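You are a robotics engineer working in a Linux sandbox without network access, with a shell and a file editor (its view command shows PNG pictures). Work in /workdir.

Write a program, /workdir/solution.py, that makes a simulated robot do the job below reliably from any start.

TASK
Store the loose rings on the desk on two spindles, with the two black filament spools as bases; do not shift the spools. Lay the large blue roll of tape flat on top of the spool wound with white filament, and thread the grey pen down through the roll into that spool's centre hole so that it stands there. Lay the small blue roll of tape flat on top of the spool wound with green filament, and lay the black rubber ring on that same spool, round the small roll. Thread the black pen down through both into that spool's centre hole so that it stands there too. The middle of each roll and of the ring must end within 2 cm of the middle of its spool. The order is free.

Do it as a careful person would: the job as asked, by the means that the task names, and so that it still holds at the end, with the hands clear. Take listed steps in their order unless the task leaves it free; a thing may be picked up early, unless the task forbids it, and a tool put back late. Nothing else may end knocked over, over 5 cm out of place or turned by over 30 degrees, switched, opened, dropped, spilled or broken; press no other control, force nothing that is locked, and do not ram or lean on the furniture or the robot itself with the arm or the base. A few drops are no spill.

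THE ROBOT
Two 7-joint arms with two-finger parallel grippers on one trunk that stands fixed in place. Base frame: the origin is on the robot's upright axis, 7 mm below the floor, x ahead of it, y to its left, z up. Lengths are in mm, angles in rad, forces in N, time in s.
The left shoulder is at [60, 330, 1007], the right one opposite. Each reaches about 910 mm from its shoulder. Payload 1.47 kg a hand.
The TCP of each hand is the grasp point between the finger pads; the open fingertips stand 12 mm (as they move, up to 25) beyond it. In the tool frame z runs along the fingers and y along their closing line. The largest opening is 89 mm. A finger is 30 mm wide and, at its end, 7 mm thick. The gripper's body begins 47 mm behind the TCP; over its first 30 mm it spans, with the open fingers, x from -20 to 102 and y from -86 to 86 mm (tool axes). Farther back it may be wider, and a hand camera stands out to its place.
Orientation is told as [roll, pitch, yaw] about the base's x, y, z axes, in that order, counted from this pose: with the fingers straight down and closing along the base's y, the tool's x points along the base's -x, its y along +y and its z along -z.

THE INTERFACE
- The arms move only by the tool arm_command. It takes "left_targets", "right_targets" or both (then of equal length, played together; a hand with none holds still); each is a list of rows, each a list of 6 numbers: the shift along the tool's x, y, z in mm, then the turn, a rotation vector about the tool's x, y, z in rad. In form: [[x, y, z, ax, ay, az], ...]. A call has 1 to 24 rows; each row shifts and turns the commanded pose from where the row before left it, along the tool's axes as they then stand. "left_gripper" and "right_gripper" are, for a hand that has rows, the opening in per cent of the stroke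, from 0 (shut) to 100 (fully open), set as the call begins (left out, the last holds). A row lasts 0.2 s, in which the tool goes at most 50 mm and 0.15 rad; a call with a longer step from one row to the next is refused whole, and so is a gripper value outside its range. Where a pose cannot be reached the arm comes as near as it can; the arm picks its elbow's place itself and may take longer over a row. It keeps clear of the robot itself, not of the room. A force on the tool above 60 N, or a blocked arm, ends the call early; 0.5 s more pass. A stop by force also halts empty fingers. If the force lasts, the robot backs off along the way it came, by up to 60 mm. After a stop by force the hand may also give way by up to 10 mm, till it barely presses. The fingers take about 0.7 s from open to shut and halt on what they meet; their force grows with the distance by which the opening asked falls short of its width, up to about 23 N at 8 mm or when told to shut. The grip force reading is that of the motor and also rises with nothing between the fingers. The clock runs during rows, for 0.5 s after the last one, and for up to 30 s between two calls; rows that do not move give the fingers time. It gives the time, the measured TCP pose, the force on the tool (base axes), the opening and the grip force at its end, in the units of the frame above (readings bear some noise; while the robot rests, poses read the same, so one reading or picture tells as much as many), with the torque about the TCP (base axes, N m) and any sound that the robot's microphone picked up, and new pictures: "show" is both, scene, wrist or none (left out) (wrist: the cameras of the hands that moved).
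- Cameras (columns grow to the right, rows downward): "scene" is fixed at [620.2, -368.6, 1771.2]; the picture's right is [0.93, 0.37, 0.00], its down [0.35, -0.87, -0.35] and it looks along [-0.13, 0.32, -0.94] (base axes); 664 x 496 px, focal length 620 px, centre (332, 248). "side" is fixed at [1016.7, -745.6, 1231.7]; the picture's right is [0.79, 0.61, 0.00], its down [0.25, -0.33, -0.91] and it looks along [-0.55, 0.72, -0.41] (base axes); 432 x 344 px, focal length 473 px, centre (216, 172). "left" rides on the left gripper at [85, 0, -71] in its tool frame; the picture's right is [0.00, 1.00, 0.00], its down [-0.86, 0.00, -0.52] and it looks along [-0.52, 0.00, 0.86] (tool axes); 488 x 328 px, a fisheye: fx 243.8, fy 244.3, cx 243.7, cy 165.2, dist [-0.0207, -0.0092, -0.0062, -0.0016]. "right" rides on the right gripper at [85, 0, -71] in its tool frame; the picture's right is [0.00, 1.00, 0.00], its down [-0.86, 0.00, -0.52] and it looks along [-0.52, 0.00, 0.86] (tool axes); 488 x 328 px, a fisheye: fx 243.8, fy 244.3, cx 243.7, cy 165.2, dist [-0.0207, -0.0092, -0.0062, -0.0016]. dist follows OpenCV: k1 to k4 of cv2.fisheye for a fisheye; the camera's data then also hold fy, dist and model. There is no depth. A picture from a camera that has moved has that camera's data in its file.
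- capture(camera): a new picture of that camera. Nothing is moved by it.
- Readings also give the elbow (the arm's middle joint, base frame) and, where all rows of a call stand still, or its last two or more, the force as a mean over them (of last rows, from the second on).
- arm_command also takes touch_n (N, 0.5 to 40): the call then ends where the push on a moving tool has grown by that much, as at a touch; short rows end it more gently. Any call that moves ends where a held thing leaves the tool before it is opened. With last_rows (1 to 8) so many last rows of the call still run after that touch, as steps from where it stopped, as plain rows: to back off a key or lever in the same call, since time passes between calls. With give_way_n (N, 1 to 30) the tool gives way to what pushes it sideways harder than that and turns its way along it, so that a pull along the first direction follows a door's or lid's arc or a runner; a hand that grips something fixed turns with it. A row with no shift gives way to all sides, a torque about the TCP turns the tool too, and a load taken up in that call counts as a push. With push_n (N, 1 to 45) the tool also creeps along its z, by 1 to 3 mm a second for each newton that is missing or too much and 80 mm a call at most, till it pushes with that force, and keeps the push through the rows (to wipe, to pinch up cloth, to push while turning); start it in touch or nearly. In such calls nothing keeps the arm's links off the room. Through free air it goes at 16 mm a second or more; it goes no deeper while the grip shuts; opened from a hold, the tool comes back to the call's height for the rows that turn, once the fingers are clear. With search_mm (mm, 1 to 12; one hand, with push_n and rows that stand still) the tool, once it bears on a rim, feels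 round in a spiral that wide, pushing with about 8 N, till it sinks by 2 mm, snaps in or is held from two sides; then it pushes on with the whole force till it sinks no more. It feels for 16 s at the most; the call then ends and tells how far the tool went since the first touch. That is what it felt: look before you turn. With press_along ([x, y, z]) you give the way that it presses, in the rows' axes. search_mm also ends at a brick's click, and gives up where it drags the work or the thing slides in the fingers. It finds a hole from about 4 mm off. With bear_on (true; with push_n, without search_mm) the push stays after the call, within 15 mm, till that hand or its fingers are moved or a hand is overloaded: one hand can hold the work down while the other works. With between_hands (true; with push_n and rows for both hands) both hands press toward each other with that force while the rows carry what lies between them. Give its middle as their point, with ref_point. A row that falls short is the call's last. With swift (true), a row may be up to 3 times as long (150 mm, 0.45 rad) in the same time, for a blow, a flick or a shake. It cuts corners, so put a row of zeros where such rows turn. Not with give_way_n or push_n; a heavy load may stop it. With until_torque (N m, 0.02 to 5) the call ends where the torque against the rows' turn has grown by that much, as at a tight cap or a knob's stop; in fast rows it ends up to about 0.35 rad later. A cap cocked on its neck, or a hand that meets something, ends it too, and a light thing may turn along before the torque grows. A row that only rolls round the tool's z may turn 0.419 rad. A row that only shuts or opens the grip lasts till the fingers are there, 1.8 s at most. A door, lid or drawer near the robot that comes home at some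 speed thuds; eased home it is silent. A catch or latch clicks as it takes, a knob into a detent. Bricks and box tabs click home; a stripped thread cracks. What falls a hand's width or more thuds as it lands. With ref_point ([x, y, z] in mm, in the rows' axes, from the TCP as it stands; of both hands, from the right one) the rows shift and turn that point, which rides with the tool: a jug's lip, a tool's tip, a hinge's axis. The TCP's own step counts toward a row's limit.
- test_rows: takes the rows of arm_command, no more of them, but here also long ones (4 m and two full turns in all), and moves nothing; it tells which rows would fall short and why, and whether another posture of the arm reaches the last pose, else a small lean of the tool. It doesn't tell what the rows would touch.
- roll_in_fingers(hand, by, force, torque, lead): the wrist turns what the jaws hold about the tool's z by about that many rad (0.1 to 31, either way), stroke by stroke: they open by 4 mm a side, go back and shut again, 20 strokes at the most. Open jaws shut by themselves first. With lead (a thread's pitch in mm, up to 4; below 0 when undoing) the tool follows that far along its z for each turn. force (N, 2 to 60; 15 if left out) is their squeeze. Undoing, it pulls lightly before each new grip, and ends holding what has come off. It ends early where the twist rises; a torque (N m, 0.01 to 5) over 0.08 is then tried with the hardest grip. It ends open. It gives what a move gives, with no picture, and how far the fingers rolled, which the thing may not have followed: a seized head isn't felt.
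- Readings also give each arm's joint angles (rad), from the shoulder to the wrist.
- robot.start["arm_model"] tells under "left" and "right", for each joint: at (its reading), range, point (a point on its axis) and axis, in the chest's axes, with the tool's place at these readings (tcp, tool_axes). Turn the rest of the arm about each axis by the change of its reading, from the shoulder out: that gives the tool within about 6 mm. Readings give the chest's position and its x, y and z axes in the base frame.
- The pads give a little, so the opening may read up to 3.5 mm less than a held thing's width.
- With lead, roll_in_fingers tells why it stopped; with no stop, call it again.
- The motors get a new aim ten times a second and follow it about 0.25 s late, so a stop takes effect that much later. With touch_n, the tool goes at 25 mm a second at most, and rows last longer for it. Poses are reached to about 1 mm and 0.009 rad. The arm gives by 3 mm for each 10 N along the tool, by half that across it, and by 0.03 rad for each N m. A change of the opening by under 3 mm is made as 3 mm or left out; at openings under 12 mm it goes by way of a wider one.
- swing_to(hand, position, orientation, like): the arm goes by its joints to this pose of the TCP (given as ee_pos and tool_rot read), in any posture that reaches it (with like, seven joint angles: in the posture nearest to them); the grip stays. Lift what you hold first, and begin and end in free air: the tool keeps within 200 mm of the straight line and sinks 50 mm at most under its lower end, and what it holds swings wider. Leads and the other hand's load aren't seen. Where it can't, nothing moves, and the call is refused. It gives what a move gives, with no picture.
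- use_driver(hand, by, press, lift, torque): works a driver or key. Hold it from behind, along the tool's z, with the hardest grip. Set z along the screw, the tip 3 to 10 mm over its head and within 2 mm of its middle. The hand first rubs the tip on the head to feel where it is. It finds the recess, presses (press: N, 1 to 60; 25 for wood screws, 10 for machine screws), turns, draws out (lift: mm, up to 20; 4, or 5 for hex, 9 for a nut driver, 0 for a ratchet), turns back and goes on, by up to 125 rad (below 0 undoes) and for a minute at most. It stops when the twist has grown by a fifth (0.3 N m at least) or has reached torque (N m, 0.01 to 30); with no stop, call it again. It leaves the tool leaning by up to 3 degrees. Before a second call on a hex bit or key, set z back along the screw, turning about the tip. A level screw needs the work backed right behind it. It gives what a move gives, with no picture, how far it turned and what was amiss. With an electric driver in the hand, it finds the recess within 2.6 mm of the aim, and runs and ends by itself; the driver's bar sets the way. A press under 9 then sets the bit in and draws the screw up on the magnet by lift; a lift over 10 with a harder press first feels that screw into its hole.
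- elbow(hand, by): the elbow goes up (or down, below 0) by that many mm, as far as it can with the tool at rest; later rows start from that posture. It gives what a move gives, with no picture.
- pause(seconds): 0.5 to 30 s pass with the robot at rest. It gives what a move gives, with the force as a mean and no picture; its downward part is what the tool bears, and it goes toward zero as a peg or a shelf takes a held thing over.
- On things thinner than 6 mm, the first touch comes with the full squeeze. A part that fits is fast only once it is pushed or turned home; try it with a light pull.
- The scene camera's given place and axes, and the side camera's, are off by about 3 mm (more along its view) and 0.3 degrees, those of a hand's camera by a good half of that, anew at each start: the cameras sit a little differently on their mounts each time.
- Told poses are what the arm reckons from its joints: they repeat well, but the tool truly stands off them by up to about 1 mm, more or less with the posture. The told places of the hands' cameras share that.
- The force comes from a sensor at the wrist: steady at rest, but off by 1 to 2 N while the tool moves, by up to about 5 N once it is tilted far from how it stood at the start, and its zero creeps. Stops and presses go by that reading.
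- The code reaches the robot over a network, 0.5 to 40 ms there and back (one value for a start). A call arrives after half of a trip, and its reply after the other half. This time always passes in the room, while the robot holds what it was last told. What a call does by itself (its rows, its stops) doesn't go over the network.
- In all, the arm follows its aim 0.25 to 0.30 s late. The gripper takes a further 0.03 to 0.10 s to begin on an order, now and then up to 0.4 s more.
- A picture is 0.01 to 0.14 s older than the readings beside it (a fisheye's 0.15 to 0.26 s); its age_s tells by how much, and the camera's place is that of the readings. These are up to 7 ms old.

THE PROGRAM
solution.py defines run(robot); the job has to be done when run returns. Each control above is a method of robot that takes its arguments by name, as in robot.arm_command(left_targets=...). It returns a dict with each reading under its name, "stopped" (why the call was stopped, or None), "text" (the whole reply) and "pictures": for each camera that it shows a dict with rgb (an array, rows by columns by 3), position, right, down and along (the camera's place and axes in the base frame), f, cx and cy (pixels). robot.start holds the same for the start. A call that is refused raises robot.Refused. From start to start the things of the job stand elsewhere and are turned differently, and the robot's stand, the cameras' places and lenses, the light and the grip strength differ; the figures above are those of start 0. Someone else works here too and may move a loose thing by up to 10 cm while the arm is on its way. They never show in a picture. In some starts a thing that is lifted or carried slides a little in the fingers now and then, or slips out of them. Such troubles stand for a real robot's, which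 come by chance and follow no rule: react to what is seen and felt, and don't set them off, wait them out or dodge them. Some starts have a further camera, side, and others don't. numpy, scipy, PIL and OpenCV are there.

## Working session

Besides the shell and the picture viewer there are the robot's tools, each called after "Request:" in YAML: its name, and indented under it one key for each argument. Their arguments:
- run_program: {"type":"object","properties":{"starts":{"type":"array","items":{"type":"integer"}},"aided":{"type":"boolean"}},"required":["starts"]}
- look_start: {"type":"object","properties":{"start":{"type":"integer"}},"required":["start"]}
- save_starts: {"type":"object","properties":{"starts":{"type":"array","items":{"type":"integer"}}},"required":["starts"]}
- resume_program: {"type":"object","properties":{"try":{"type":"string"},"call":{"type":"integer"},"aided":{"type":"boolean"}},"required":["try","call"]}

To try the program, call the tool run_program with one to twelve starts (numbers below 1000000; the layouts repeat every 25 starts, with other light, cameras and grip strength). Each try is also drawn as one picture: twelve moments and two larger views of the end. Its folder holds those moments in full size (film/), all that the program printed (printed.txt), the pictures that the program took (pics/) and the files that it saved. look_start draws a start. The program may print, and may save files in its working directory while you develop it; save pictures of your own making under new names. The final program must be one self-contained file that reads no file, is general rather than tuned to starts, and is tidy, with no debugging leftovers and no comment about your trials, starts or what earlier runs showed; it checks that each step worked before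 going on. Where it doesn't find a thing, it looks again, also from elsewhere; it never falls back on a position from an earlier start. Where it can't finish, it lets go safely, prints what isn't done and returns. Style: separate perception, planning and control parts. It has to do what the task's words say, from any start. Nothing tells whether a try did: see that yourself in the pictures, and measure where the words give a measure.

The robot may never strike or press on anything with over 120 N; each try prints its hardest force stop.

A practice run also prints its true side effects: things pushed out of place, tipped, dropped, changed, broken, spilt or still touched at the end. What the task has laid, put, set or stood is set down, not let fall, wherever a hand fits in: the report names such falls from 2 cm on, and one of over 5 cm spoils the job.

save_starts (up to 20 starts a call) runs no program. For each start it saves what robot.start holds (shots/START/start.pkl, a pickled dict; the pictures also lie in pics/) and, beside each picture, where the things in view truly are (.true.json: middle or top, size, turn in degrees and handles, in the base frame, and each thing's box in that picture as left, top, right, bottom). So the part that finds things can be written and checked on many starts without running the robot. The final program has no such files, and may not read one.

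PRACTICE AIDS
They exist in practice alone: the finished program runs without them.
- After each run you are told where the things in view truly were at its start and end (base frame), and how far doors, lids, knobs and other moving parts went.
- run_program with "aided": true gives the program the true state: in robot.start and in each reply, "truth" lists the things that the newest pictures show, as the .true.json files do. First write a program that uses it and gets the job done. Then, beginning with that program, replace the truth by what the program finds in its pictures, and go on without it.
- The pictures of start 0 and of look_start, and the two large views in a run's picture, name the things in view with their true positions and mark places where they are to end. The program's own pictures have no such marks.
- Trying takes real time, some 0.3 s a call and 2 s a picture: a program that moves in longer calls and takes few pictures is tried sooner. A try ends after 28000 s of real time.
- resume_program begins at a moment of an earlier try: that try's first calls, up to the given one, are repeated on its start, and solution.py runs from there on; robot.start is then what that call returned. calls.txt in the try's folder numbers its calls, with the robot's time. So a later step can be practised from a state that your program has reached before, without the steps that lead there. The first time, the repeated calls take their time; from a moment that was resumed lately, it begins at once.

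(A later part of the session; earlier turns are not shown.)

```bash
cd /workdir && sed -n 300,520p src/2_planning.py; cat src/3_control.py
```

```text
    @staticmethod
    def _detours(kinematics, start, goal):
        """Pairs of margin and postures to pass: first with the hand drawn in, then scattered round the direct way."""
        def drawn_in(posture, share):
            return posture + share * (kinematics.folded(posture[0], posture[6]) - posture)

        detours = [[], [drawn_in((start + goal) / 2, 0.4)], [drawn_in(start, 0.5)], [drawn_in(goal, 0.5)]]
        detours += [[drawn_in(start, share), drawn_in(goal, share)] for share in (0.5, 1.0)]
        ahead = [kinematics.folded(0.0, posture[6]) for posture in (start, goal)]
        detours += [ahead, [drawn_in(start, 1.0), *ahead, drawn_in(goal, 1.0)]]
        yield from product((TRAVEL_MARGIN, CARRY_MARGIN), detours)
        random = np.random.default_rng(0)
        scattered = start + random.random((200, 1)) * (goal - start) + random.normal(0.0, 0.25, (200, 7))
        detours += [[posture] for posture in scattered if kinematics.slack(posture) > 0.0]
        yield from product((TRAVEL_MARGIN, CARRY_MARGIN, WORK_MARGIN), detours)

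    def parking(self, hand):
        return self.arms[hand].kinematics.folded(self.parking_headings[hand], self.arms[hand].posture[6])

    def _parking_heading(self, hand):
        """The heading to which the folded arm can turn to be off the work area and out of the scene camera's sight."""
        headings, rolls = np.linspace(0.3, -1.7, 21), np.linspace(-2.4, 2.4, 4)
        postures = np.array([self.arms[hand].kinematics.folded(*pair) for pair in product(headings, rolls)])
        centres, radii = self._body(hand, postures, FULL_OPENING)
        centres, radii = centres[:, BASE_BALLS:].reshape(len(headings), -1, 3), np.tile(radii[BASE_BALLS:], len(rolls))
        area = self.world.desk.to_base(list(product(np.linspace(0, WORK_AREA_LENGTH, 6),
                                                    np.linspace(0, DESK_DEPTH, 6), [0.0])))
        sight = np.concatenate([*np.linspace(area, self.scene_eye, 12), area + UP * 350.0])
        aside = np.array([(cdist(body, sight).min(1) - radii).min() for body in centres])
        room = np.minimum.accumulate(self.gaps(centres, radii).min(1))
        merit = np.minimum(aside, 130.0) + 3 * np.minimum(room, 50.0) - 20 * np.abs(headings)
        return headings[np.argmax(merit - 1000.0 * (room < TRAVEL_MARGIN))]

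    def viewpoints(self, point, hands, slant, distance):
        """Pairs of hand and posture whose camera looks at a point at a slant.

        The nearest comes first; each further one is as far as can be from those before it.
        """
        sight = np.array([-np.sin(CAMERA_FREE_SIGHT), 0.0, np.cos(CAMERA_FREE_SIGHT)])
        leaning = FINGERS_DOWN @ turn((0.0, 1.0, 0.0), CAMERA_FREE_SIGHT - slant)
        rotations = turn(UP, np.radians(np.arange(0, 360, 15))) @ leaning
        poses = make_pose(rotations, point - rotations @ (CAMERA_PLACE + distance * sight))
        options = []
        for hand in hands:
            postures, usable = self.arms[hand].kinematics.solve(poses)
            room = self.track_gaps(hand, postures, FULL_OPENING, self.parking(other_hand(hand))).min(1)
            usable &= room > TRAVEL_MARGIN
            options += [(hand, postures[i], rotations[i] @ sight) for i in np.flatnonzero(usable)]
        options.sort(key=lambda option: np.abs(option[1] - self.arms[option[0]].posture).sum())
        chosen = options[:1]
        for _ in options[1:8]:
            chosen.append(min(options, key=lambda option: max(option[2] @ earlier[2] for earlier in chosen)))
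        return [option[:2] for option in chosen]

    def next_move(self, name):
        """A grasp and the goal for what it takes: the named thing's own, or a place aside for it or for a neighbour."""
        thing, goal, ring = self.world.things[name], self.world.goal(name), self.world.things.get(RING)
        if name == SMALL_ROLL and ring and goal.gap(ring) < 20.0:
            to_move = [ring]
        elif grasp := self.grasp(thing, goal):
            return grasp, goal
        elif self.world.is_stored(name):
            raise Setback(f"there is no way to straighten the {name}")
        else:
            to_move = [thing, *(other for other in self.world.others(name, TOY, *SPOOLS)
                                if thing.gap(other) < 25.0 and not (thing.is_upright_pen or other.is_upright_pen))]
        for other in to_move:
            if move := self.relay(other, self.world.goal(other.name)):
                return move
        raise Setback(f"there is no way to take the {name}")

    def _grasps_in_reach(self, thing, goal):
        """The grasps that a hand can get to, the easiest first."""
        grasps = grasps_for(thing, goal, not self.world.desk.bears(thing))
        poses = np.array([grasp.pose for grasp in grasps])
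        options = []
        for hand, swivel in product(HANDS, (0.0, 0.5, -0.5) if thing.name in PENS else (0.0,)):
            arm = self.arms[hand]
            at_work, work_usable = arm.kinematics.solve(poses, swivel)
            at_look, look_usable = arm.kinematics.solve(way_out(poses)[1], swivel)
            strain = 4.0 * np.clip(0.35 - arm.kinematics.slack(at_work), 0.0, None) + abs(swivel)
            strain += 0.08 * np.abs(at_look - arm.posture).sum(1)
            strain += sum(3.0 * likeness(poses, failed.pose) for failed in self.failed if failed.hand == hand)
            options += [replace(grasps[i], hand=hand, posture=at_look[i], cost=grasps[i].cost + strain[i])
                        for i in np.flatnonzero(work_usable & look_usable)]
        return sorted(options, key=lambda grasp: grasp.cost)

    def grasp(self, thing, goal):
        """The best grasp from which the same hand can bring the thing to the goal, or None."""
        best = None
        for option in for_at_most(GRASP_SEARCH_SECONDS, self._grasps_in_reach(thing, goal)):
            bound = best.cost if best else np.inf
            if option.cost >= bound:
                break
            clearance = self._approach_clearance(option)
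            cost = option.cost + crowding(clearance)
            if cost >= bound or clearance < WORK_MARGIN:
                continue
            cost += min((extra for extra, _ in self._set_downs(option.hand, option.held, goal, option.posture)),
                        default=np.inf)
            if cost < bound and self._works_out(option, goal):
                best = replace(option, cost=cost)
        return best

    def adjusted(self, grasp, goal):
        """The grasp, moved to where its thing is now seen; None if that is far or does not work out."""
        before, now = grasp.thing, self.world.things[grasp.thing.name]
        if np.linalg.norm(now.centre - before.centre) > 20.0 or abs(now.axis @ before.axis) < 0.98:
            return None
        rotation = least_turn(before.axis, now.axis)
        motion = make_pose(rotation, now.centre - rotation @ before.centre)
        grasp = replace(grasp, thing=before.moved(motion), pose=motion @ grasp.pose,
                        posture=self.arms[grasp.hand].posture)
        return grasp if self._approach_clearance(grasp) > 0.5 and self._works_out(grasp, goal) else None

    def relay(self, thing, goal):
        """A grasp and a free place on the desk from which the thing can then be taken to its goal, or None."""
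        desk = self.world.desk
        spots = desk.to_base(list(product(np.arange(60.0, WORK_AREA_LENGTH - 50.0, 40.0),
                                          np.arange(130.0, DESK_DEPTH - 50.0, 40.0), [0.0])))
        axes = spokes(UP, 8)[:4] if thing.name in PENS else [UP]
        places = [replace(thing, axis=axis).laid_on(spot) for spot, axis in product(spots, axes)]
        room = np.array([min(self.gaps(centres, radii, [thing.name], True).min(), desk.inset(centres).min() + 20.0)
                         for centres, radii in map(Thing.balls, places)])
        detour = np.array([np.linalg.norm(place.centre - thing.centre) for place in places])
        if not any(self._approach_clearance(grasp) >= WORK_MARGIN for grasp in self._grasps_in_reach(thing, places[0])):
            return None
        for index in for_at_most(RELAY_SEARCH_SECONDS, np.argsort(0.2 * detour - np.minimum(room, 50.0))):
            grasp = room[index] > 20.0 and self.grasp(places[index], goal) and self.grasp(thing, places[index])
            if grasp:
                return grasp, places[index]
        return None

    def _approach_clearance(self, grasp):
        """The hand's clearance on its way down; it is spared the margin to what a perched thing lies on."""
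        above, look = way_out(grasp.pose)
        poses = np.concatenate([straight_line(look, above, 30.0, 1.0), straight_line(above, grasp.pose, 12.0, 1.0)])
        spared = 0.0 if self.world.desk.bears(grasp.thing) else WORK_MARGIN
        return self.hand_clearance(poses, grasp.opening, [grasp.thing.name]).min() + spared

    def _works_out(self, grasp, goal):
        track = self.arms[grasp.hand].kinematics.follow(grasp.posture, [way_out(grasp.pose)[0], grasp.pose])
        return (track is not None and self._links_clear(grasp.hand, track)
                and self.carry(grasp.hand, track[-1], grasp.held, goal) is not None)

    def _links_clear(self, hand, track):
        """Whether the links are clear of the room, and the whole arm of the robot."""
        _, centres, radii = self.arms[hand].kinematics.balls(track)
        if self.gaps(centres[:, BASE_BALLS:], radii[BASE_BALLS:]).min() <= 0.0:
            return False
        return self.track_gaps(hand, track, FULL_OPENING, self.parking(other_hand(hand)))[:, -2:].min() > CARRY_MARGIN

    def _set_downs(self, hand, held, goal, posture):
        """Pairs of cost and tool pose for setting a held thing down, the best first."""
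        kinematics = self.arms[hand].kinematics
        poses = set_down_poses(held, goal)
        postures, usable = kinematics.solve(poses)
        if not usable.any():
            return []
        poses, postures = poses[usable], postures[usable]
        clearance = self.hand_clearance(poses, GRIPS[held.name].after, (held.name, BASE_OF[held.name]))
        costs = (crowding(clearance) - crowding(clearance.max()) + 0.15 * np.abs(postures - posture).sum(1)
                 + 4.0 * np.clip(0.35 - kinematics.slack(postures), 0.0, None))
        return [(costs[i], poses[i]) for i in np.argsort(costs) if clearance[i] > WORK_MARGIN]

    def hover_height(self, goal):
        """How far over its goal a thing is clear of what is stacked there."""
        tops = [thing.top[2] for thing in self.world.others(goal.name, *PENS)
                if level_distance(thing.centre, goal.centre) < SPOOL_SHAPE.outer]
        return max([goal.foot[2], *tops]) - goal.foot[2] + CARRY_MARGIN + 8.0 + RING_HEADROOM * (goal.name == RING)

    def carry(self, hand, posture, held, goal):
        """Poses that take a held thing's foot on straight lines to just over its goal; or None."""
        kinematics, other_posture = self.arms[hand].kinematics, self.parking(other_hand(hand))
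        start, (centres, radii) = kinematics.pose(posture), held.balls()
        for _, final in self._set_downs(hand, held, goal, posture)[:6]:
            for way in self._ways(start, shifted(final, UP * self.hover_height(goal)), held, goal):
                track = kinematics.follow(posture, way, held.foot)
                if track is None:
                    break
                gaps = np.c_[self.track_gaps(hand, track, GRIPS[held.name].width, other_posture, [held.name]),
                             self.gaps(apply(kinematics.forward(track)[0], centres), radii, [held.name])]
                if self.keeps_clear(gaps, CARRY_MARGIN):
                    ending = kinematics.follow(track[-1], [final, *way_out(final)])
                    if ending is not None and self._links_clear(hand, ending):
                        return way
                    break
        return None

    def _ways(self, start, hover, held, goal):
        """Ways to carry a thing, the lowest first. A pen is set upright with its foot close over the desk."""
        rise = max(held.moved(hover).foot[2] - held.moved(start).foot[2], 0.0)
        if goal.is_upright_pen:
            lifted = shifted(start, UP * PEN_LIFT)
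            foot = held.moved(lifted).foot
            in_hole = np.linalg.norm(foot - goal.foot) < SPOOL_SHAPE.length
            for spot in [goal.foot + UP * PEN_LIFT] if in_hole else [self._roomy_spot(foot, held.name), foot]:
                upright = shifted(hover, spot - held.moved(hover).foot)
                yield [lifted, upright, shifted(upright, UP * (rise - PEN_LIFT)), hover]
        for share in (1.0,) if held.name == RING else (0.3, 0.6, 1.0):
            yield [shifted(start, UP * share * rise), hover]
        for extra in (30.0, 110.0):
            yield [shifted(start, UP * (rise + extra)), shifted(hover, UP * extra), hover]

    def _roomy_spot(self, near, name):
        """A point level with and close to another that is well away from all things and the desk's edges."""
        spots = near + np.concatenate([radius * spokes(UP, 16) for radius in range(0, 141, 20)])
        room = np.minimum(self.gaps(spots[:, None], np.zeros(1), [name], True).min(-1), self.world.desk.inset(spots))
        return spots[np.argmax(np.minimum(room, 80.0) - 0.3 * level_distance(spots, near))]


def other_hand(hand):
    return HANDS[1 - HANDS.index(hand)]


# ======================================================================================
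# Control
# ======================================================================================

ROWS_PER_CALL = 24
STILL_ROW = [0.0] * 6


class Arm:
    """Moves one arm and keeps its latest readings and its commanded pose."""

    def __init__(self, robot, hand):
        self.robot, self.hand, self.camera = robot, hand, HandCamera()
        self.kinematics = Kinematics(robot.start["arm_model"][hand], np.array(robot.start["chest position"]))
        self._read(robot.start)
        self.aim = self.pose
        self.held = None
        self.trail = []

    def _read(self, reply):
        rotation = Rotation.from_euler("xyz", reply[f"{self.hand}_tool_rot"]).as_matrix() @ FINGERS_DOWN
        self.pose = make_pose(rotation, reply[f"{self.hand}_ee_pos"])
        self.posture = np.array(reply[f"{self.hand}_joint angles"])
        self.opening = reply[f"{self.hand}_width"]
        self.is_gripping = reply[f"{self.hand}_finger_force"] > 1.5
        return reply["stopped"]

    def _command(self, rows, **options):
        try:
            return self._read(self.robot.arm_command(**{f"{self.hand}_targets": rows}, **options))
        except self.robot.Refused as refusal:
            raise Setback(f"the {self.hand} arm refused a move: {refusal}") from refusal

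    def _play(self, poses, **options):
        """Sends the tool through poses, a row each. Tells why it stopped early, if it did."""
        for first in range(0, len(poses), ROWS_PER_CALL):
            part = [self.aim, *poses[first:first + ROWS_PER_CALL]]
            stopped = self._command([np.concatenate(pose_step(a, b)).tolist() for a, b in zip(part, part[1:])],
                                    **options)
            self.aim = part[-1]
            if stopped:
                passed = np.concatenate([part[:1], *(straight_line(a, b, 0.2, 0.002) for a, b in zip(part, part[1:]))])
                nearest = passed[np.linalg.norm(passed[:, :3, 3] - self.pose[:3, 3], axis=1).argmin()]
                self.aim = self.pose if "measured one" in stopped else nearest
                return stopped
            shift, spin = pose_step(self.pose, self.aim)
            if np.linalg.norm(shift) > 6.0 or np.linalg.norm(spin) > 0.05:
                self.aim = self.pose
                return "it fell short"
        return None

    def _check_hold(self, stopped):
        if self.held and (not self.is_gripping or "left the tool" in (stopped or "")):
            raise Slip(f"the {self.held.name} slipped")

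    def glide(self, *waypoints, stride=28.0, twist=0.13):
        """Moves through free air: the TCP, or the foot of what is held, goes on straight lines."""
        pivot = self.held.foot if self.held else TCP
        stops = [self.aim, *waypoints]
        stopped = self._play(np.concatenate([straight_line(a, b, stride, twist, pivot, eased=True)
                                             for a, b in zip(stops, waypoints)]))
        self._check_hold(stopped)
        if stopped:
            raise Setback(f"the {self.hand} arm did not get through: {stopped}")

    def carry(self, way):
        """Glides through poses and remembers them as the way back."""
        for pose in way:
            self.glide(pose)
            self.trail.append(pose)

    def feel(self, goal, stride, force):
        """Moves towards a pose until it meets something. Tells whether it did."""
        stopped = self._play(straight_line(self.aim, goal, stride, 0.03), touch_n=force)
        self._check_hold(stopped)
        return stopped is not None

    def rest(self, seconds):
        self._check_hold(self._read(self.robot.pause(seconds=seconds)))

    def picture(self):
        """The hand camera's view once the arm has come to rest."""
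        self.rest(0.5)
        return self.camera.view(self.robot.capture(camera=self.hand)["pictures"][self.hand], self.pose, self.opening)

    def swing(self, posture, splits=2):
        """Moves by the joints; a swing that is refused as too wide is made in halves."""
        pose = self.kinematics.pose(posture)
        orientation = Rotation.from_matrix(pose[:3, :3] @ FINGERS_DOWN).as_euler("xyz")
        try:
            stopped = self._read(self.robot.swing_to(hand=self.hand, position=pose[:3, 3].tolist(),
                                                     orientation=orientation.tolist(), like=posture.tolist()))
        except self.robot.Refused as refusal:
            if not splits:
                raise Setback(f"the {self.hand} arm cannot swing there: {refusal}") from refusal
            self.swing((self.posture + posture) / 2, splits - 1)
            self.swing(posture, splits - 1)
            return
        self.aim = self.pose if stopped else pose
        if stopped:
            raise Setback(f"the {self.hand} arm did not get through: {stopped}")

    def set_opening(self, opening):
        """Opens or shuts the fingers and waits until they rest."""
        for _ in range(3):
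            before = self.opening
            self._command([STILL_ROW] * 2, **{f"{self.hand}_gripper": min(100.0, 100 * opening / FULL_OPENING)})
            if abs(self.opening - opening) < 1.5 or abs(self.opening - before) < 0.5:
                return
```

```bash
cd /workdir && cat src/0_model.py; cat dev/build.sh
```

```text
"""Stores two rolls of tape and a rubber ring on two filament spools, with a pen as each spindle.

The parts, in order: the model of the workplace, perception, planning, control and the job.
Lengths are in mm and angles in rad; a pose is a 4 x 4 matrix in the base frame.
"""
from contextlib import suppress
from dataclasses import dataclass, field, replace
from functools import lru_cache
from itertools import product, takewhile
from time import process_time

import cv2
import numpy as np
from scipy import ndimage
from scipy.spatial.distance import cdist
from scipy.spatial.transform import Rotation
from scipy.special import softmax

# ======================================================================================
# Model of the workplace
# ======================================================================================

HANDS = ("left", "right")
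UP = np.array([0.0, 0.0, 1.0])
LEVEL = np.array([1.0, 1.0, 0.0])
TCP = np.zeros(3)
FINGERS_DOWN = np.diag([-1.0, 1.0, -1.0])
FULL_OPENING = 89.0
FINGER_WIDTH = 30.0
CAMERA_PLACE = np.array([85.0, 0.0, -71.0])


@dataclass(frozen=True)
class Shape:
    """A round body: the radii of its bore and its outside, its length, its edges' radius."""
    inner: float
    outer: float
    length: float
    rounding: float = 0.0


WHITE_SPOOL, GREEN_SPOOL = "white spool", "green spool"
LARGE_ROLL, SMALL_ROLL, RING = "large roll", "small roll", "rubber ring"
GREY_PEN, BLACK_PEN, TOY = "grey pen", "black pen", "red toy"
SPOOLS = (WHITE_SPOOL, GREEN_SPOOL)
ROLLS = (LARGE_ROLL, SMALL_ROLL)
PENS = (GREY_PEN, BLACK_PEN)
SPOOL_SHAPE = Shape(15.5, 59.5, 40.0)
PEN_SHAPE = Shape(0.0, 4.6, 140.0)
SHAPES = {
    WHITE_SPOOL: SPOOL_SHAPE, GREEN_SPOOL: SPOOL_SHAPE, GREY_PEN: PEN_SHAPE, BLACK_PEN: PEN_SHAPE,
    LARGE_ROLL: Shape(38.0, 56.0, 25.0), SMALL_ROLL: Shape(17.0, 31.0, 19.0),
    RING: Shape(49.4, 68.6, 19.2, 9.6), TOY: Shape(0.0, 30.0, 54.0),
}
# What goes on which spool, in working order: the pens come last, as they stand in the way.
BASE_OF = {SMALL_ROLL: GREEN_SPOOL, RING: GREEN_SPOOL, LARGE_ROLL: WHITE_SPOOL,
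           BLACK_PEN: GREEN_SPOOL, GREY_PEN: WHITE_SPOOL}
CENTRED = 15.0
SPINDLE_PLAY = 28.0
# A ring that has tipped off a spool comes to rest about this far out and at this slant.
HANGING_OFFSET, HANGING_SLANT = 38.0, 0.58
# The share by which a grip shortens the rubber ring along the closing line.
RING_SQUASH = 0.08

USUAL_DESK_HEIGHT = 740.0
DESK_DEPTH = 550.0
WORK_AREA_LENGTH = 500.0
# Keep-out boxes round the fittings, in the frame of the desk as it is found in the pictures:
# along the desk from its free end, forward from its back edge, up from its top.
KEEP_OUT = {
    "wall": ((-3000, -3000, -800), (3000, -12, 2000)),
    "clothes": ((-3000, -100, 150), (-240, 45, 2000)),
    "keyboard": ((508, 335, 0), (850, 475, 20)),
    "computer": ((512, 70, 0), (670, 210, 55)),
    "monitor": ((580, 110, 50), (1300, 230, 520)),
    "chair back": ((520, 780, -800), (1400, 1500, 400)),
}


class Setback(Exception):
    """A step did not work out; the job looks again and may try anew."""


class Slip(Setback):
    """A thing has left the fingers or no longer sits well in them."""


def unit(vectors):
    return vectors / np.maximum(np.linalg.norm(vectors, axis=-1, keepdims=True), 1e-9)


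def turn(axis, angle):
    """The rotation matrix about a unit axis; several angles give several matrices."""
    x, y, z = axis
    cross = np.array([[0.0, -z, y], [z, 0.0, -x], [-y, x, 0.0]])
    angle = np.asarray(angle, float)[..., None, None]
    return np.eye(3) + np.sin(angle) * cross + (1 - np.cos(angle)) * (cross @ cross)


def angle_between(a, b):
    return float(np.arccos(np.clip(a @ b, -1.0, 1.0)))


def least_turn(a, b):
    """The smallest rotation that lays one axis along another, whichever way they point."""
    b = b if a @ b >= 0 else -b
    return turn(unit(np.cross(a, b)), angle_between(a, b))


def level_distance(a, b):
    return np.linalg.norm((a - b) * LEVEL, axis=-1)


def across(axis):
    """Two unit vectors that are square to the axis and to each other."""
    first = unit(np.cross(axis, [0.0, 1.0, 0.0] if abs(axis[2]) > 0.7 else UP))
    return first, np.cross(axis, first)


def spokes(axis, count):
    """Unit vectors spread evenly round an axis."""
    first, second = across(axis)
    angles = np.arange(count)[:, None] * 2 * np.pi / count
    return np.cos(angles) * first + np.sin(angles) * second


def make_pose(rotation, position):
    pose = np.zeros(np.shape(rotation)[:-2] + (4, 4))
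    pose[..., :3, :3], pose[..., :3, 3], pose[..., 3, 3] = rotation, position, 1.0
    return pose


def shifted(pose, shift):
    return make_pose(pose[..., :3, :3], pose[..., :3, 3] + shift)


def apply(pose, points):
    """Carries points (N x 3) out of a pose's frame; several poses give several sets."""
    return points @ np.swapaxes(pose[..., :3, :3], -1, -2) + pose[..., None, :3, 3]


def pose_step(start, end):
    """The shift and the rotation vector that lead from one pose to another, in the first's axes."""
    step = np.linalg.inv(start) @ end
    return step[:3, 3], Rotation.from_matrix(step[:3, :3]).as_rotvec()


def straight_line(start, end, stride, twist, pivot=TCP, eased=False):
    """Poses from start (left out) to end, in steps of at most stride mm of the pivot and twist rad."""
    to_pivot, from_pivot = make_pose(np.eye(3), pivot), make_pose(np.eye(3), -pivot)
    shift, spin = pose_step(start @ to_pivot, end @ to_pivot)
    steps = max(np.linalg.norm(shift) / stride, np.linalg.norm(spin) / twist)
    rows = np.arange(max(1, int(np.ceil(steps))) + 2 * eased) + 1
    paces = np.minimum(np.minimum(rows, rows[::-1]), 3 if eased else 1)
    share = np.cumsum(paces)[:, None] / paces.sum()
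    return start @ to_pivot @ make_pose(Rotation.from_rotvec(share * spin).as_matrix(), share * shift) @ from_pivot


@dataclass(frozen=True, eq=False)
class Thing:
    """A thing at a place. A held or standing pen's axis points from its foot to its head."""
    name: str
    centre: np.ndarray
    axis: np.ndarray

    @property
    def shape(self):
        return SHAPES[self.name]

    @property
    def top(self):
        return self.centre + self.axis * self.shape.length / 2

    @property
    def foot(self):
        return self.centre - self.axis * self.shape.length / 2

    @property
    def tilt(self):
        return float(np.arccos(min(1.0, abs(self.axis[2]))))

    @property
    def is_upright_pen(self):
        return self.name in PENS and self.tilt < 0.75

    @property
    def is_leaning_pen(self):
        return self.is_upright_pen and self.tilt > 0.15

    def moved(self, pose):
        return Thing(self.name, pose[:3, :3] @ self.centre + pose[:3, 3], pose[:3, :3] @ self.axis)

    def laid_on(self, spot):
        """The thing lying flat with its middle over a spot."""
        if self.name in PENS:
            return Thing(self.name, spot + UP * self.shape.outer, unit(self.axis * LEVEL))
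        return Thing(self.name, spot + UP * self.shape.length / 2, UP)

    def distance(self, points):
        """The distance of points from the surface, below zero inside."""
        shape, offset = self.shape, points - self.centre
        height = offset @ self.axis
        radius = np.sqrt(np.maximum(np.einsum("...i,...i", offset, offset) - height ** 2, 0.0))
        sideways = radius - shape.outer
        if shape.inner:
            sideways = np.maximum(sideways, shape.inner - radius)
        a, b = sideways + shape.rounding, np.abs(height) - shape.length / 2 + shape.rounding
        outside = np.hypot(np.maximum(a, 0.0), np.maximum(b, 0.0))
        return outside + np.minimum(np.maximum(a, b), 0.0) - shape.rounding

    def balls(self):
        """Centres and radii of balls that fill the thing."""
        shape = self.shape
        if not shape.inner:
            return np.linspace(self.foot, self.top, 24), np.full(24, shape.outer)
        centres = self.centre + spokes(self.axis, 24) * (shape.inner + shape.outer) / 2
        return centres, np.full(24, shape.length / 2)

    def takes_place_of(self, others, within=6.0):
        return any((other.distance(self.balls()[0]) < within).mean() > 0.4 for other in others)

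    def gap(self, other):
        centres, radii = self.balls()
        return (other.distance(centres) - radii).min()

    def rests_on(self, spool):
        """Whether it is on top of a spool; a ring has to lie flat there."""
        is_over = level_distance(self.centre, spool.centre) < spool.shape.outer and self.centre[2] > spool.top[2]
        return is_over and (self.name in PENS or self.tilt < 0.1)


@dataclass
class Desk:
    """The desk top: the back corner of its free end, and its axes (rows: along, forward, up)."""
    corner: np.ndarray
    axes: np.ndarray

    @property
    def height(self):
        return self.corner[2]

    def from_base(self, points):
        return (points - self.corner) @ self.axes.T

    def to_base(self, points):
        return np.asarray(points, float) @ self.axes + self.corner

    def inset(self, points):
        """How far inside the top's edges points lie."""
        along, forward, _ = np.moveaxis(self.from_base(points), -1, 0)
        return np.minimum(along, np.minimum(forward, DESK_DEPTH - forward))

    def distance(self, points):
        return points[..., 2] - self.height

    def below(self, point):
        return point * LEVEL + UP * self.height

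    def fitting_distances(self, points):
        """How far outside each of the keep-out boxes points lie."""
        local = self.from_base(points)
        for low, high in KEEP_OUT.values():
            along, forward, up = np.moveaxis(np.maximum(np.subtract(low, local), np.subtract(local, high)), -1, 0)
            yield np.maximum(np.maximum(along, forward), up)

    def bears(self, thing):
        """Whether a thing lies flat on the desk, rather than on or against another thing."""
        return thing.name in SPOOLS or thing.centre[2] < thing.laid_on(self.corner).centre[2] + 3.5

    def quarters(self):
        """The middles of the work area's quarters."""
        shares = np.array([0.25, 0.75])
        return self.to_base(list(product(shares * WORK_AREA_LENGTH, shares * DESK_DEPTH, [0.0])))


@dataclass
class World:
    """What is known of the workplace at the moment; a thing that is held or lost is not in it."""
    desk: Desk
    things: dict = field(default_factory=dict)

    def note(self, thing):
        self.things[thing.name] = thing

    def forget(self, name):
        self.things.pop(name, None)

    def others(self, *names):
        return [thing for name, thing in self.things.items() if name not in names]

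    def set_desk_height(self, height):
        rise = UP * (height - self.desk.height)
        self.desk.corner = self.desk.corner + rise
        for thing in self.others():
            self.note(replace(thing, centre=thing.centre + rise))

    def goal(self, name):
        """The thing as it is to end."""
        spool = self.things[BASE_OF[name]]
        rest = spool.foot if name in PENS else spool.top
        return Thing(name, rest + UP * SHAPES[name].length / 2, UP)

    def spindle_poses(self, name):
        """The ways in which a pen can rest in its spool's hole: upright, or leaning on the highest narrow rim."""
        spool = self.things[BASE_OF[name]]
        rim = max(thing.top[2] for thing in self.stack(spool.name) if thing.name in (spool.name, SMALL_ROLL))
        slants = SPINDLE_PLAY * spokes(UP, 16)
        axes = unit(UP * (rim - spool.foot[2]) + slants)
        centres = spool.foot + (UP * PEN_SHAPE.outer - slants + axes * PEN_SHAPE.length) / 2
        return [self.goal(name), *(Thing(name, centre, axis) for centre, axis in zip(centres, axes))]

    def hanging_poses(self):
        """The ways in which the rubber ring can hang off its spool, with its low side on the desk."""
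        shape, sides = SHAPES[RING], spokes(UP, 10)
        height = shape.rounding + np.sin(HANGING_SLANT) * (shape.inner + shape.outer) / 2
        centres = self.things[BASE_OF[RING]].foot + UP * height + HANGING_OFFSET * sides
        return [Thing(RING, centre, unit(UP + np.tan(HANGING_SLANT) * side)) for centre, side in zip(centres, sides)]

    def stack(self, spool):
        """A spool and what is on it."""
        return [self.things[spool], *(thing for thing in self.others(spool) if thing.rests_on(self.things[spool]))]

    def base_under(self, thing):
        """The name of the spool that a thing rests on, or None."""
        return next((spool.name for spool in self.others() if spool.name in SPOOLS and thing.rests_on(spool)), None)

    def surface(self, spots):
        """Spots on the desk, each raised onto the flat thing that covers it."""
        heights = [np.where(thing.distance(spots * LEVEL + thing.centre * UP) < 0.0, thing.top[2], self.desk.height)
                   for thing in self.others(RING, TOY, *PENS)]
        return spots * LEVEL + UP * np.max(heights, 0)[..., None]

    def could_have_fallen_so(self, thing):
        """Whether a thing's middle is over what it touches, and it is neither sunk in that nor merely its twin."""
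        others = self.others(thing.name)
        twins = [other for other in others if other.shape == thing.shape]
        centres, radii = thing.balls()
        contacts = centres[np.min([support.distance(centres) for support in (self.desk, *others)], 0) < radii + 8.0]
        is_borne = len(contacts) > 0 and ((contacts - thing.centre) @ spokes(UP, 16).T).max(0).min() > -12.0
        is_sunk = thing.gap(self.desk) < -8.0 or thing.takes_place_of(others, 1.5)
        return is_borne and not is_sunk and not thing.takes_place_of(twins)

    def is_stored(self, name):
        thing, spool = self.things.get(name), self.things.get(BASE_OF[name])
        if not (thing and spool):
            return False
        if name in PENS:
            return thing.is_upright_pen and thing.distance(spool.top) < spool.shape.inner
        return thing.rests_on(spool) and level_distance(thing.centre, spool.centre) < CENTRED


def fingertip_reach(opening):
    """How far the fingertips stand beyond the TCP: they swing on links of 55 mm."""
    return float(np.sqrt(55.0 ** 2 - (opening / 2 - 9.0) ** 2) - 30.0)


@lru_cache(maxsize=None)
def hand_balls(opening):
    """The hand's outline in the tool frame: centres, radii, and which belong to the fingers."""
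    half, tip = opening / 2, fingertip_reach(opening)
    profile = ((0, 0), (7, 0), (7, 6), (12, 12), (12, 22), (13, 33), (16, 45))
    fingers = [(x, side * (half + out), tip - back, 0.0)
               for side, x, (out, back) in product((-1, 1), np.linspace(-15, 15, 5), profile)]
    knuckles = ((half + 20, tip - 55), (half + 28, tip - 62), (48 + 0.34 * opening, -34 - 0.32 * opening))
    rest = [(x, side * y, z, 8.0) for side, x, (y, z) in product((-1, 1), (-6, 6), knuckles)]
    for z, depth in zip(np.linspace(-57, -141, 7), np.linspace(19, 29, 7)):
        rest += [(x, y, z, 11.0) for x, y in product((-depth, depth), np.linspace(-42, 42, 7))]
        rest += [(0.0, y, z, 12.0) for y in (-42, 0, 42)]
    rest += [(-54, y, z, 7.0) for y, z in product((-12, 0, 12), np.linspace(-80, -116, 4))]
    rest += [(92, 0, -81, 21.0), (70, 0, -95, 10.0), (52, 0, -107, 10.0)]
    rest += [(0, 0, z, 52.0) for z in (-165, -205, -245)]
    balls = np.array(fingers + rest, float)
    return balls[:, :3], balls[:, 3], np.arange(len(balls)) < len(fingers)


def lowest_fingertip(pose, opening):
    centres, _, is_finger = hand_balls(opening)
    tips = apply(pose, centres[is_finger])
    return tips[tips[:, 2].argmin()]


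#!/bin/sh
cd /workdir
cat src/0_model.py src/1_perception.py src/2_planning.py src/3_control.py src/4_job.py > solution.py
[ "$1" = final ] || cat dev/rec.py >> solution.py
python3 -m py_compile solution.py
```

```bash
cd /workdir && grep -n "GRIPS\|PEN_GRIP" src/*.py; echo ----; cat dev/rec.py; echo ----; cat dev/stand.py; echo ----; cat dev/t_stand.py; echo ----; cat dev/stubjob.py; echo ---; cat dev/ed.py
```

```text
src/2_planning.py:35:PEN_GRIP = Grip(9.2, (28.0, 20.0), 8.0, 26.0, 0.7)
src/2_planning.py:36:GRIPS = {RING: Grip(20.0, (42.0, 29.0), 10.0, 30.0, 1.5), LARGE_ROLL: Grip(18.0, (42.0, 30.0), 10.0, 32.0, 5.0),
src/2_planning.py:37:         SMALL_ROLL: Grip(62.0, (84.0, 72.0), 54.0, 72.0, 6.0), GREY_PEN: PEN_GRIP, BLACK_PEN: PEN_GRIP}
src/2_planning.py:166:    shape, grip = thing.shape, GRIPS[thing.name]
src/2_planning.py:186:        for choice in product(*map(enumerate, (np.radians(leans), offsets, depths, PEN_GRIP.before))):
src/2_planning.py:188:            pose = pinch_pose(pen.centre + offset * axis, np.cross(axis, down), down, lean, depth, PEN_GRIP.width)
src/2_planning.py:196:    depths = [10.0] * is_perched + [PEN_SHAPE.outer - PEN_GRIP.floor_gap]
src/2_planning.py:461:        clearance = self.hand_clearance(poses, GRIPS[held.name].after, (held.name, BASE_OF[held.name]))
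src/2_planning.py:481:                gaps = np.c_[self.track_gaps(hand, track, GRIPS[held.name].width, other_posture, [held.name]),
src/4_job.py:191:            arm.set_opening(GRIPS[name].during)
src/4_job.py:192:            if arm.is_gripping and abs(arm.opening - GRIPS[name].width) < 6.0:
src/4_job.py:285:        grip, arm.held = GRIPS[arm.held.name], None
----


# ---- development recorder ----
class _Rec:
    def __init__(s,robot):
        s._r=robot; s.start=robot.start; s.Refused=robot.Refused; s.log=[('start','',{},robot.start)]
    def __getattr__(s,n):
        f=getattr(s._r,n)
        def g(**k):
            import sys
            fr=sys._getframe(1); st=[]
            while fr and len(st)<9: st.append(fr.f_code.co_name); fr=fr.f_back
            r=f(**k); s.log.append((n,'<'.join(x for x in st if x not in('w','g')),k,r))
            return r
        return g
_run=run
def run(robot):
    import pickle,time
    r=_Rec(robot); ev=[]; out=open('trace.txt','w')
    def brief(x):
        if isinstance(x,Thing): return f'{x.name}{x.centre.round(1).tolist()}'+(f'ax{x.axis.round(2).tolist()}' if x.tilt>.005 else '')
        if isinstance(x,Sighting): return f'<{brief(x.thing)} v{x.in_view:.2f} e{x.edges:.2f} c{x.colour:.2f}>'
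        if isinstance(x,Grasp): return f'G({x.hand} cost{x.cost:.1f} lean{np.degrees(np.arcsin(x.pose[2,0])):.0f} o{x.opening:.0f} {x.pose[:3,3].round().tolist()})'
        if isinstance(x,(list,tuple)): return '['+' '.join(filter(None,map(brief,x)))+']'
        if isinstance(x,(str,bool,np.bool_,type(None))): return str(x)
        if isinstance(x,float): return f'{x:.2f}'
        return ''
    depth=[0]
    def wrap(cls,n):
        f=getattr(cls,n)
        def w(self,*a,**k):
            t=time.process_time(); depth[0]+=1
            try: v=f(self,*a,**k)
            except Setback as e: v='SETBACK '+str(e); raise
            except Exception as e: v='ERROR'; raise
            finally:
                depth[0]-=1
                print(len(r.log)-1,' '*depth[0]+n,brief(a[:2]),'->',brief(v),'%.1fs'%(time.process_time()-t),file=out,flush=True)
                if isinstance(v,Sighting): ev.append((len(r.log)-1,n,v.thing.name,v.thing.centre,v.thing.axis,v.in_view,v.edges,v.colour))
            return v
        setattr(cls,n,w)
    for cls,ns in ((Sight,'greenness spindle_length'),(Tracker,[n for n in vars(Tracker) if n[0]!='_']+['_accept','_spindle_sightings']),(Planner,'next_move adjusted relay'),(World,'set_desk_height'),(Job,'survey look_for store pick_up descend put_down lower let_go')):
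        for n in (ns.split() if isinstance(ns,str) else ns): wrap(cls,n)
    try: _run(r)
    finally: pickle.dump(r.log,open('log.pkl','wb')); pickle.dump(ev,open('ev.pkl','wb'))
----

# ---- development: forced drops, to practise the recovery ----
def _drop(self,name,on,rng):
    W=self.world; sup=W.things[on]; top=max(t.top[2] for t in (W.stack(on) if on in SPOOLS else [sup]) if not t.is_upright_pen)+5*(on in PENS)
    for _ in range(40):
        d=spokes(UP,72)[rng.integers(72)]; R=SHAPES[name].outer; Rs=sup.shape.outer
        if name in PENS and rng.random()<.55: goal=Thing(name,(sup.centre+d*(Rs+rng.uniform(55,110)))*LEVEL+UP*(W.desk.height+70),UP)
        elif name in PENS: goal=Thing(name,W.surface(sup.centre+d*rng.choice([27.,47. if name==GREY_PEN else 24.]))+UP*70,UP)
        else: goal=Thing(name,(sup.centre+d*(Rs+R-8)*rng.uniform(.25,1))*LEVEL+UP*(top+8+SHAPES[name].length/2),UP)
        q=W.desk.from_base(goal.centre)
        if W.desk.inset(goal.centre)<90 or q[0]>440 or min(t.distance(goal.centre*LEVEL+t.centre*UP) for t in W.others(name) if level_distance(t.centre,sup.centre)>30)<R+15: continue
        g=self.planner.grasp(W.things[name],goal)
        if g and self.pick_up(g,goal): break
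    else: print('no drop',name); return
    arm=self.arms[g.hand]; self.carry(arm,goal); h=arm.held.moved(arm.aim); arm.glide(shifted(arm.aim,UP*(goal.centre[2]-h.centre[2]+1)))
    if goal.is_upright_pen and False:
        f=arm.held.moved(arm.aim).foot; Rm=turn(np.cross(d,UP),.09); arm.glide(make_pose(Rm,f-Rm@f)@arm.aim)
    h=arm.held; self.lose(h.moved(arm.pose)); arm.held=None; arm.set_opening(min(89,arm.opening+(70 if goal.is_upright_pen else 14))); arm.glide(*way_out(arm.aim)); raise Slip(f'DROP {name} on {on}')
_store=Job.store
def _faulty(self,name):
    if not hasattr(self,'rng'): self.rng=np.random.default_rng(int(self.robot.start['pictures']['scene']['rgb'][:3].sum()))
    rng=self.rng
    if self.tries[name]==1 and rng.random()<(1 if name in PENS else 0):
        loose=[t.name for t in self.world.others(name,TOY,*SPOOLS) if not self.world.is_stored(t.name)]
        _drop(self,name,loose[rng.integers(len(loose))] if loose and name not in PENS and rng.random()<.35 else BASE_OF[name],rng)
    _store(self,name)
Job.store=_faulty
----
import sys; sys.path.insert(0,'/workdir/dev')
from common import *
ims=[]
def stand(S,w,n):
    g=w.goal(n); sp=w.things[BASE_OF[n]]
    return fit(S,[g],(5.,5.,0),(.2,.2,0),make_pose(np.eye(3),sp.centre),w.others(n))
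out={}
for d in sys.argv[1:]:
    R=[r for r in load([d]) if r['cam']!='scene' and ('inspect' in r['tag'] or 'look_for' in r['tag'] or 'put_down' in r['tag'] and r['rd'][r['cam']+'_finger_force']<1.5)]
    for r in R:
        T=tthings(r); dk=tdesk(r['s']); dk.corner[2]=T[WHITE_SPOOL].foot[2]; w=World(dk,T); S=None
        for n in PENS:
            sp=T[BASE_OF[n]]; p=r['pic']; ray=sp.top-p['position']
            if np.linalg.norm(ray)>350 or unit(ray)@p['along']<.93 or n not in T: continue
            S=S or Sight(mkview(r),dk); s=stand([S],w,n)
            kind='stands' if T[n].tilt<.1 else 'lies' if T[n].rests_on(sp) else 'absent'
            out.setdefault((n,kind,'put' in r['tag']),[]).append((round(s.quality,2),round(S.spindle_length(sp)),round(np.degrees(s.thing.tilt))))
for k,v in sorted(out.items()): print(k,' '.join('%.2f/%d/%d'%x for x in sorted(v,reverse=k[1]!='stands')[:22]))
----
CAMERA_PLACE=np.array([85.,0,-71]); CAMERA_FREE_SIGHT=0.35
def truth_things(r):
    t=r['truth']; return [x for x in t if 'size' in x]
def run(robot):
    import pickle,time
    T=truth_things(robot.start)
    D=pickle.load(open('/workdir/dev/desk.pkl','rb'))
    import os; s=int(os.getcwd().split('start')[-1])%25
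    O,u,v,z=D[s]; z=[t for t in T if t['name']=='pen'][0]['foot_top_z'][0]
    world=World(Desk(np.r_[O,z],np.array([[*u,0],[*v,0],[0,0,1.]])))
    def mk(name,t):
        a=np.radians(t['yaw']); c=np.array(t['centre'],float)
        if name in PENS and abs(c[2]-z-4.6)<1.5: c[2]=z+4.6
        return Thing(name,c,np.array([np.cos(a),np.sin(a),0]) if name in PENS else UP)
    kind={RING:'ball stand',SMALL_ROLL:'insulating tape',LARGE_ROLL:'masking tape',GREY_PEN:'pen',BLACK_PEN:'pen',WHITE_SPOOL:'filament spool',GREEN_SPOOL:'filament spool'}
    def upd(r):
        T=truth_things(r)
        for n,k in kind.items():
            c=[t for t in T if t['name']==k]
            if n in PENS+SPOOLS:
                if len(c)==2: world.note(mk(n,c[n in(BLACK_PEN,GREEN_SPOOL)]))
            elif c: world.note(mk(n,c[0]))
    upd(robot.start); world.note(Thing(TOY,world.desk.to_base([267,98,27]),UP))
    arms={h:Arm(robot,h) for h in HANDS}; P=Planner(world,arms); eye=robot.start['pictures']['scene']['position']
    parked=set()
    def travel(h,q):
        for x in P.route(h,q,arms[h].opening): arms[h].swing(x)
    def park(h):
        if h not in parked: travel(h,P.parking(h,eye)); parked.add(h)
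    def cap(c,tag):
        robot.tag=tag; upd(robot.capture(camera=c))
    for h in HANDS: park(h)
    cap('scene','survey')
    for sp in SPOOLS:
        h,q=P.viewpoints(world.things[sp].top,[x for x in HANDS if x not in parked] or HANDS,0.7,260)[0]
        park(other_hand(h)); parked.discard(h); travel(h,q); cap(h,'spool:'+sp)
    for name in BASE_OF:
      for attempt in range(3):
       try:
        t0=time.time()
        def plan(hands=HANDS,effort=.08):
            th=world.things[name]
            gs=pen_grasps(th,np.radians([45,38,52,30,22,15]),(42,30,52)) if name in PENS else ring_grasps(th)
            return P.grasp(gs,world.goal(name),hands,effort)
        g=plan()
        if g is None: print(name,'NO PLAN'); break
        h=g.hand; arm=arms[h]; grip=GRIPS[name]
        print(name,h,'cost %.2f lean %.0f open %.0f plan %.1fs'%(g.cost,np.degrees(np.arcsin(g.pose[2,0])),g.opening,time.time()-t0))
        park(other_hand(h)); parked.discard(h); travel(h,g.posture); arm.set_opening(g.opening); cap(h,'look:'+name)
        if np.linalg.norm(world.things[name].centre-g.thing.centre)>3: print('moved'); continue
        above,look=way_out(g.pose); arm.glide(above)
        if arm.feel(shifted(g.pose,UP*4),5,4): print('early touch'); arm.glide(above,look); cap(h,'look:'+name); continue
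        if grip.floor_gap<3:
            hit=arm.feel(shifted(g.pose,-UP*6),1,2); zz=lowest_fingertip(arm.pose,g.opening)[2]; print(' touch',hit,round(zz-z,1))
            arm.glide(shifted(g.pose,UP*(zz-z if hit else 0)))
        else: arm.glide(g.pose)
        arm.set_opening(0); w=arm.opening; held=g.thing.moved(np.linalg.inv(arm.pose)); cap(h,'gripped:'+name)
        if w<grip.width-8: print('empty',w); arm.set_opening(g.opening); arm.glide(above,look); cap(h,'look:'+name); continue
        goal=world.goal(name); way=P.carry(h,arm.posture,held,goal)
        arm.glide(way[0],stride=25); cap(h,'lifted:'+name); arm.glide(*way[1:],stride=30,twist=.12); cap(h,'hover:'+name)
        if name in PENS and 'side' in robot.start['pictures']: cap('side','hover:'+name)
        print(' w',w,arm.opening,'held err',(world.things[name].centre-held.moved(arm.pose).centre).round(1))
        final=shifted(way[-1],-UP*P.hover_height(goal))
        hit=arm.feel(shifted(final,UP*5),3,3) or arm.feel(shifted(final,-UP*6),1,2.5)
        print(' set',hit,(arm.pose[:3,3]-final[:3,3]).round(1))
        arm.set_opening(grip.after); arm.glide(*way_out(arm.aim),stride=25); cap(h,'placed:'+name)
        print(' result',(world.things[name].centre-goal.centre).round(1)); 
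        if name in PENS: world.note(goal)
        kind.pop(name) if name in PENS else 0
        break
       except Setback as e:
        print(name,'SETBACK',e); cap(h,'lost:'+name); arm.set_opening(50); park(h); cap('scene','lost:'+name)
    for h in HANDS: park(h)
    cap('scene','end')
---
M,P,L,C,J=['/workdir/src/'+x for x in('0_model.py','1_perception.py','2_planning.py','3_control.py','4_job.py')]
def sub(path, old, new):
    s=open(path).read(); assert s.count(old)==1,(path,old,s.count(old)); open(path,'w').write(s.replace(old,new))
def between(path, a, b, new):
    s=open(path).read(); i=s.index(a); j=s.index(b,i+1) if b else len(s); open(path,'w').write(s[:i]+new+s[j:])
```

```bash
cd /workdir && awk '/^class Tracker/,0' src/1_perception.py
```

```text
class Tracker:
    """Keeps the world up to date with what the pictures show."""

    def __init__(self, world):
        self.world = world
        self.pen_shades = {}
        self.knows_spools = False

    def _accept(self, sighting, enough=FAIR):
        """Notes a sighting if it is good enough; less is asked of a thing that has no bare desk round it."""
        if sighting.quality < (enough if self.world.desk.bears(sighting.thing) else FAINT):
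            return False
        self.world.note(sighting.thing)
        return True

    def confirm(self, sight, name, leeway=8.0):
        """Measures a thing where it is thought to be. Tells whether it is there."""
        world, thing = self.world, self.world.things[name]
        is_spindle = name in PENS and world.is_stored(name)
        is_measurable, enough = thing.is_leaning_pen or not is_spindle, LIKELY if name in PENS else FAINT
        if is_measurable and self._accept(refit([sight], [thing], leeway, world.others(name)), enough):
            return True
        return is_spindle and sight.spindle_length(world.things[BASE_OF[name]]) > SPINDLE_IN_SIGHT

    def _hanging_sightings(self, sights):
        """Sightings of the rubber ring as it would hang off its spool."""
        hub, hiding = make_pose(np.eye(3), self.world.things[BASE_OF[RING]].top), self.world.others(RING)
        return [fit(sights, [guess], (4.0, 4.0, 1.0), (0.03, 0.03, 0.2), hub, hiding)
                for guess in self.world.hanging_poses()]

    def finds_hanging(self, sights, name):
        """Whether a thing is the rubber ring and has tipped off its spool; if so, that is noted.

        From one side both ways of lying can fit well, so the one that explains more outline wins.
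        """
        world, thing = self.world, self.world.things[name]
        if name != RING or world.base_under(thing) != BASE_OF[RING]:
            return False
        flat = refit(sights, [thing], 8.0, world.others(name))
        best = max([flat, *self._hanging_sightings(sights)], key=lambda sighting: sighting.quality * sighting.in_view)
        return best is not flat and self._accept(best)

    def _spindle_sightings(self, sights, name):
        """Sightings of a pen in its spool's hole that show enough of its length."""
        hole, hiding = make_pose(np.eye(3), self.world.things[BASE_OF[name]].centre), self.world.others(name)
        sightings = [fit(sights, [guess], (2.5, 2.5, 1.0), 0.06 * guess.is_leaning_pen * LEVEL, hole, hiding)
                     for guess in self.world.spindle_poses(name)]
        return [sighting for sighting in sightings
                if np.mean([sight.head_length(sighting.thing) for sight in sights]) > SPINDLE_IN_SIGHT]

    def measure_lean(self, sights, name):
        """Notes how a stored pen stands, from sights from several sides. Tells whether they clearly show it."""
        best = max(self._spindle_sightings(sights, name), default=None,
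                   key=lambda sighting: sighting.quality - 0.1 * (sighting.thing.tilt > 0.0))
        return best is not None and self._accept(best)

    def confirm_stack(self, sight, spool, held=()):
        """Measures a spool with the rings on it. As these hide it, a small shift counts only if it is bare."""
        stack = [thing for thing in self.world.stack(spool) if thing.name not in PENS]
        sighting = refit([sight], stack, 4.0, [*self.world.others(*(thing.name for thing in stack)), *held])
        shift = level_distance(sighting.thing.centre, stack[0].centre)
        if sighting.quality > FAIR and (len(stack) == 1 or shift > 7.0):
            for thing in stack:
                self.world.note(thing.moved(sighting.motion))
        return sighting

    def confirm_neighbours(self, sight, name):
        """Measures the loose things that lie near a thing."""
        centre = self.world.things[name].centre
        for thing in self.world.others(name, TOY, *SPOOLS):
            if thing.distance(centre) < 130.0 and not self.world.is_stored(thing.name):
                self.confirm(sight, thing.name, 5.0)

    def locate(self, sight, name):
        """Finds a thing where it was, or elsewhere on the desk. Tells whether it did."""
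        known, last = self.world.others(name), self.world.things.get(name)
        sightings = [refit([sight], [last], 6.0, known)] if last else []
        if not last or (self.world.desk.bears(last) and sightings[0].quality < SURE):
            sightings += sight.search(name, known)
        return self._take_best(sightings, sight)

    def pinpoint(self, sights, name, place):
        """Finds a thing however it lies or stands, in sights of a place from several sides. Tells whether it did."""
        world, known = self.world, self.world.others(name)
        guesses = [(guess, sight) for sight in sights for guess in sight.guesses(name)[:4]]
        sightings = [refit(sights, [guess], 6.0, known, rise=4.0) for guess, _ in guesses]
        if name == RING:
            guesses += [(world.goal(name), sight) for sight in sights]
            sightings += self._hanging_sightings(sights)
        if name not in SPOOLS:
            sightings += [fit_perched(guess, sight, sights, known) for guess, sight in guesses]
        if name in PENS:
            sightings += self._standing_sightings(sights, name) + self._spindle_sightings(sights, name)
        likely = [sighting for sighting in sightings if sighting.in_view > 1.9 and sighting.quality > LIKELY
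                  and level_distance(sighting.thing.centre, place) < 240.0
                  and world.could_have_fallen_so(sighting.thing)]
        return self._take_best(likely, *sights)

    def _standing_sightings(self, sights, name):
        """Sightings of what may be a pen that has landed on its end."""
        desk = self.world.desk
        feet = self.world.surface(map_points(desk, 0.0))
        scores = sum(sight.standing_pen_scores(feet) for sight in sights)
        guesses = [Thing(name, feet[cell] + UP * PEN_SHAPE.length / 2, UP) for cell in peaks(desk, scores, feet, 4)]
        return [refit(sights, [guess], 1.5, self.world.others(name)) for guess in guesses]

    def _take_best(self, sightings, *sights):
        """Notes the best of the sightings if it is good enough. Tells whether it was."""
        desk = self.world.desk
        best = max((sighting for sighting in sightings if not self._is_missing_twin(sighting.thing, sights)),
                   key=lambda sighting: sighting.quality, default=None)
        if best is None or not self._accept(best):
            return False
        if desk.bears(best.thing):
            self.world.note(best.thing.laid_on(desk.below(best.thing.centre)))
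            if best.thing.name in PENS:
                self._tell_pens_apart(best.thing, sights)
        return True

    def _is_missing_twin(self, thing, sights):
        """Whether what lies on the desk has the shade of the other pen, while that one's place is not known."""
        if thing.name not in PENS or any(other.name in PENS for other in self.world.others(thing.name)):
            return False
        return self.world.desk.bears(thing) and (shade(thing, sights) < BLACK_SHADE) != (thing.name == BLACK_PEN)

    def _tell_pens_apart(self, pen, sights):
        """Notes how light a pen is and, while both lie on the desk, makes the darker one the black pen."""
        shades, world = self.pen_shades, self.world
        shades[pen.name] = shade(pen, sights)
        lying = [thing for thing in world.others() if thing.name in shades and world.desk.bears(thing)]
        if len(lying) == 2 and shades[BLACK_PEN] > shades[GREY_PEN]:
            shades[BLACK_PEN], shades[GREY_PEN] = shades[GREY_PEN], shades[BLACK_PEN]
            for thing, twin in zip(lying, lying[::-1]):
                world.note(replace(thing, name=twin.name))

    def identify_spools(self, sights):
        """Takes the desk's height and the filaments' colours from a slanting sight of each spool."""
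        rough = [self.world.things[name] for name in SPOOLS]
        sightings = [fit([sight], [spool], (6.0, 6.0, 6.0), hiding=self.world.others(spool.name))
                     for sight, spool in zip(sights, rough)]
        if min(sighting.quality for sighting in sightings) < FAIR:
            raise Setback("the spools are not where they seemed to be")
        spools = [sighting.thing for sighting in sightings]
        shades = [sight.greenness(spool) for sight, spool in zip(sights, spools)]
        if np.ptp(shades) < 0.12:
            raise Setback("the spools look alike from here")
        self.world.set_desk_height(np.mean([spool.foot[2] for spool in spools]))
        for name, index in zip((WHITE_SPOOL, GREEN_SPOOL), np.argsort(shades)):
            self.world.note(self.world.things[name].laid_on(self.world.desk.below(spools[index].centre)))
        self.knows_spools = True

    def _stands_out(self, point, view):
        """Whether a point is in view with none of the things close behind it."""
        ray = point + np.arange(0.0, 200.0, 10.0)[:, None] * unit(point - view.eye)
        return view.shows(ray)[0] and all(thing.distance(ray).min() > 15.0 for thing in self.world.others())

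    def seat(self, sight, held, tool_pose):
        """How a held thing sits in the fingers now, in the tool frame; the same one unless it clearly moved."""
        if held.name in PENS and not self._stands_out(held.moved(tool_pose).foot, sight.view):
            return held
        shift, twist, clearly = (((0.0, 1.5, 0.0), (0.0, 0.1, 0.0), 3.3) if held.name in PENS
                                 else ((2.0, 1.5, 2.0), (0.03, 0.05, 0.03), 4.5))
        sighting = fit([sight], [held.moved(tool_pose)], shift, twist, tool_pose, self.world.others(held.name),
                       RING_SQUASH * (held.name == RING))
        seen = sighting.thing.moved(np.linalg.inv(tool_pose))
        swing = angle_between(seen.axis, held.axis)
        if sighting.quality < FAINT or swing > 0.3:
            raise Slip(f"the {held.name} is askew in the fingers")
        return seen if max(np.linalg.norm(seen.foot - held.foot), swing * held.shape.outer) > clearly else held
```

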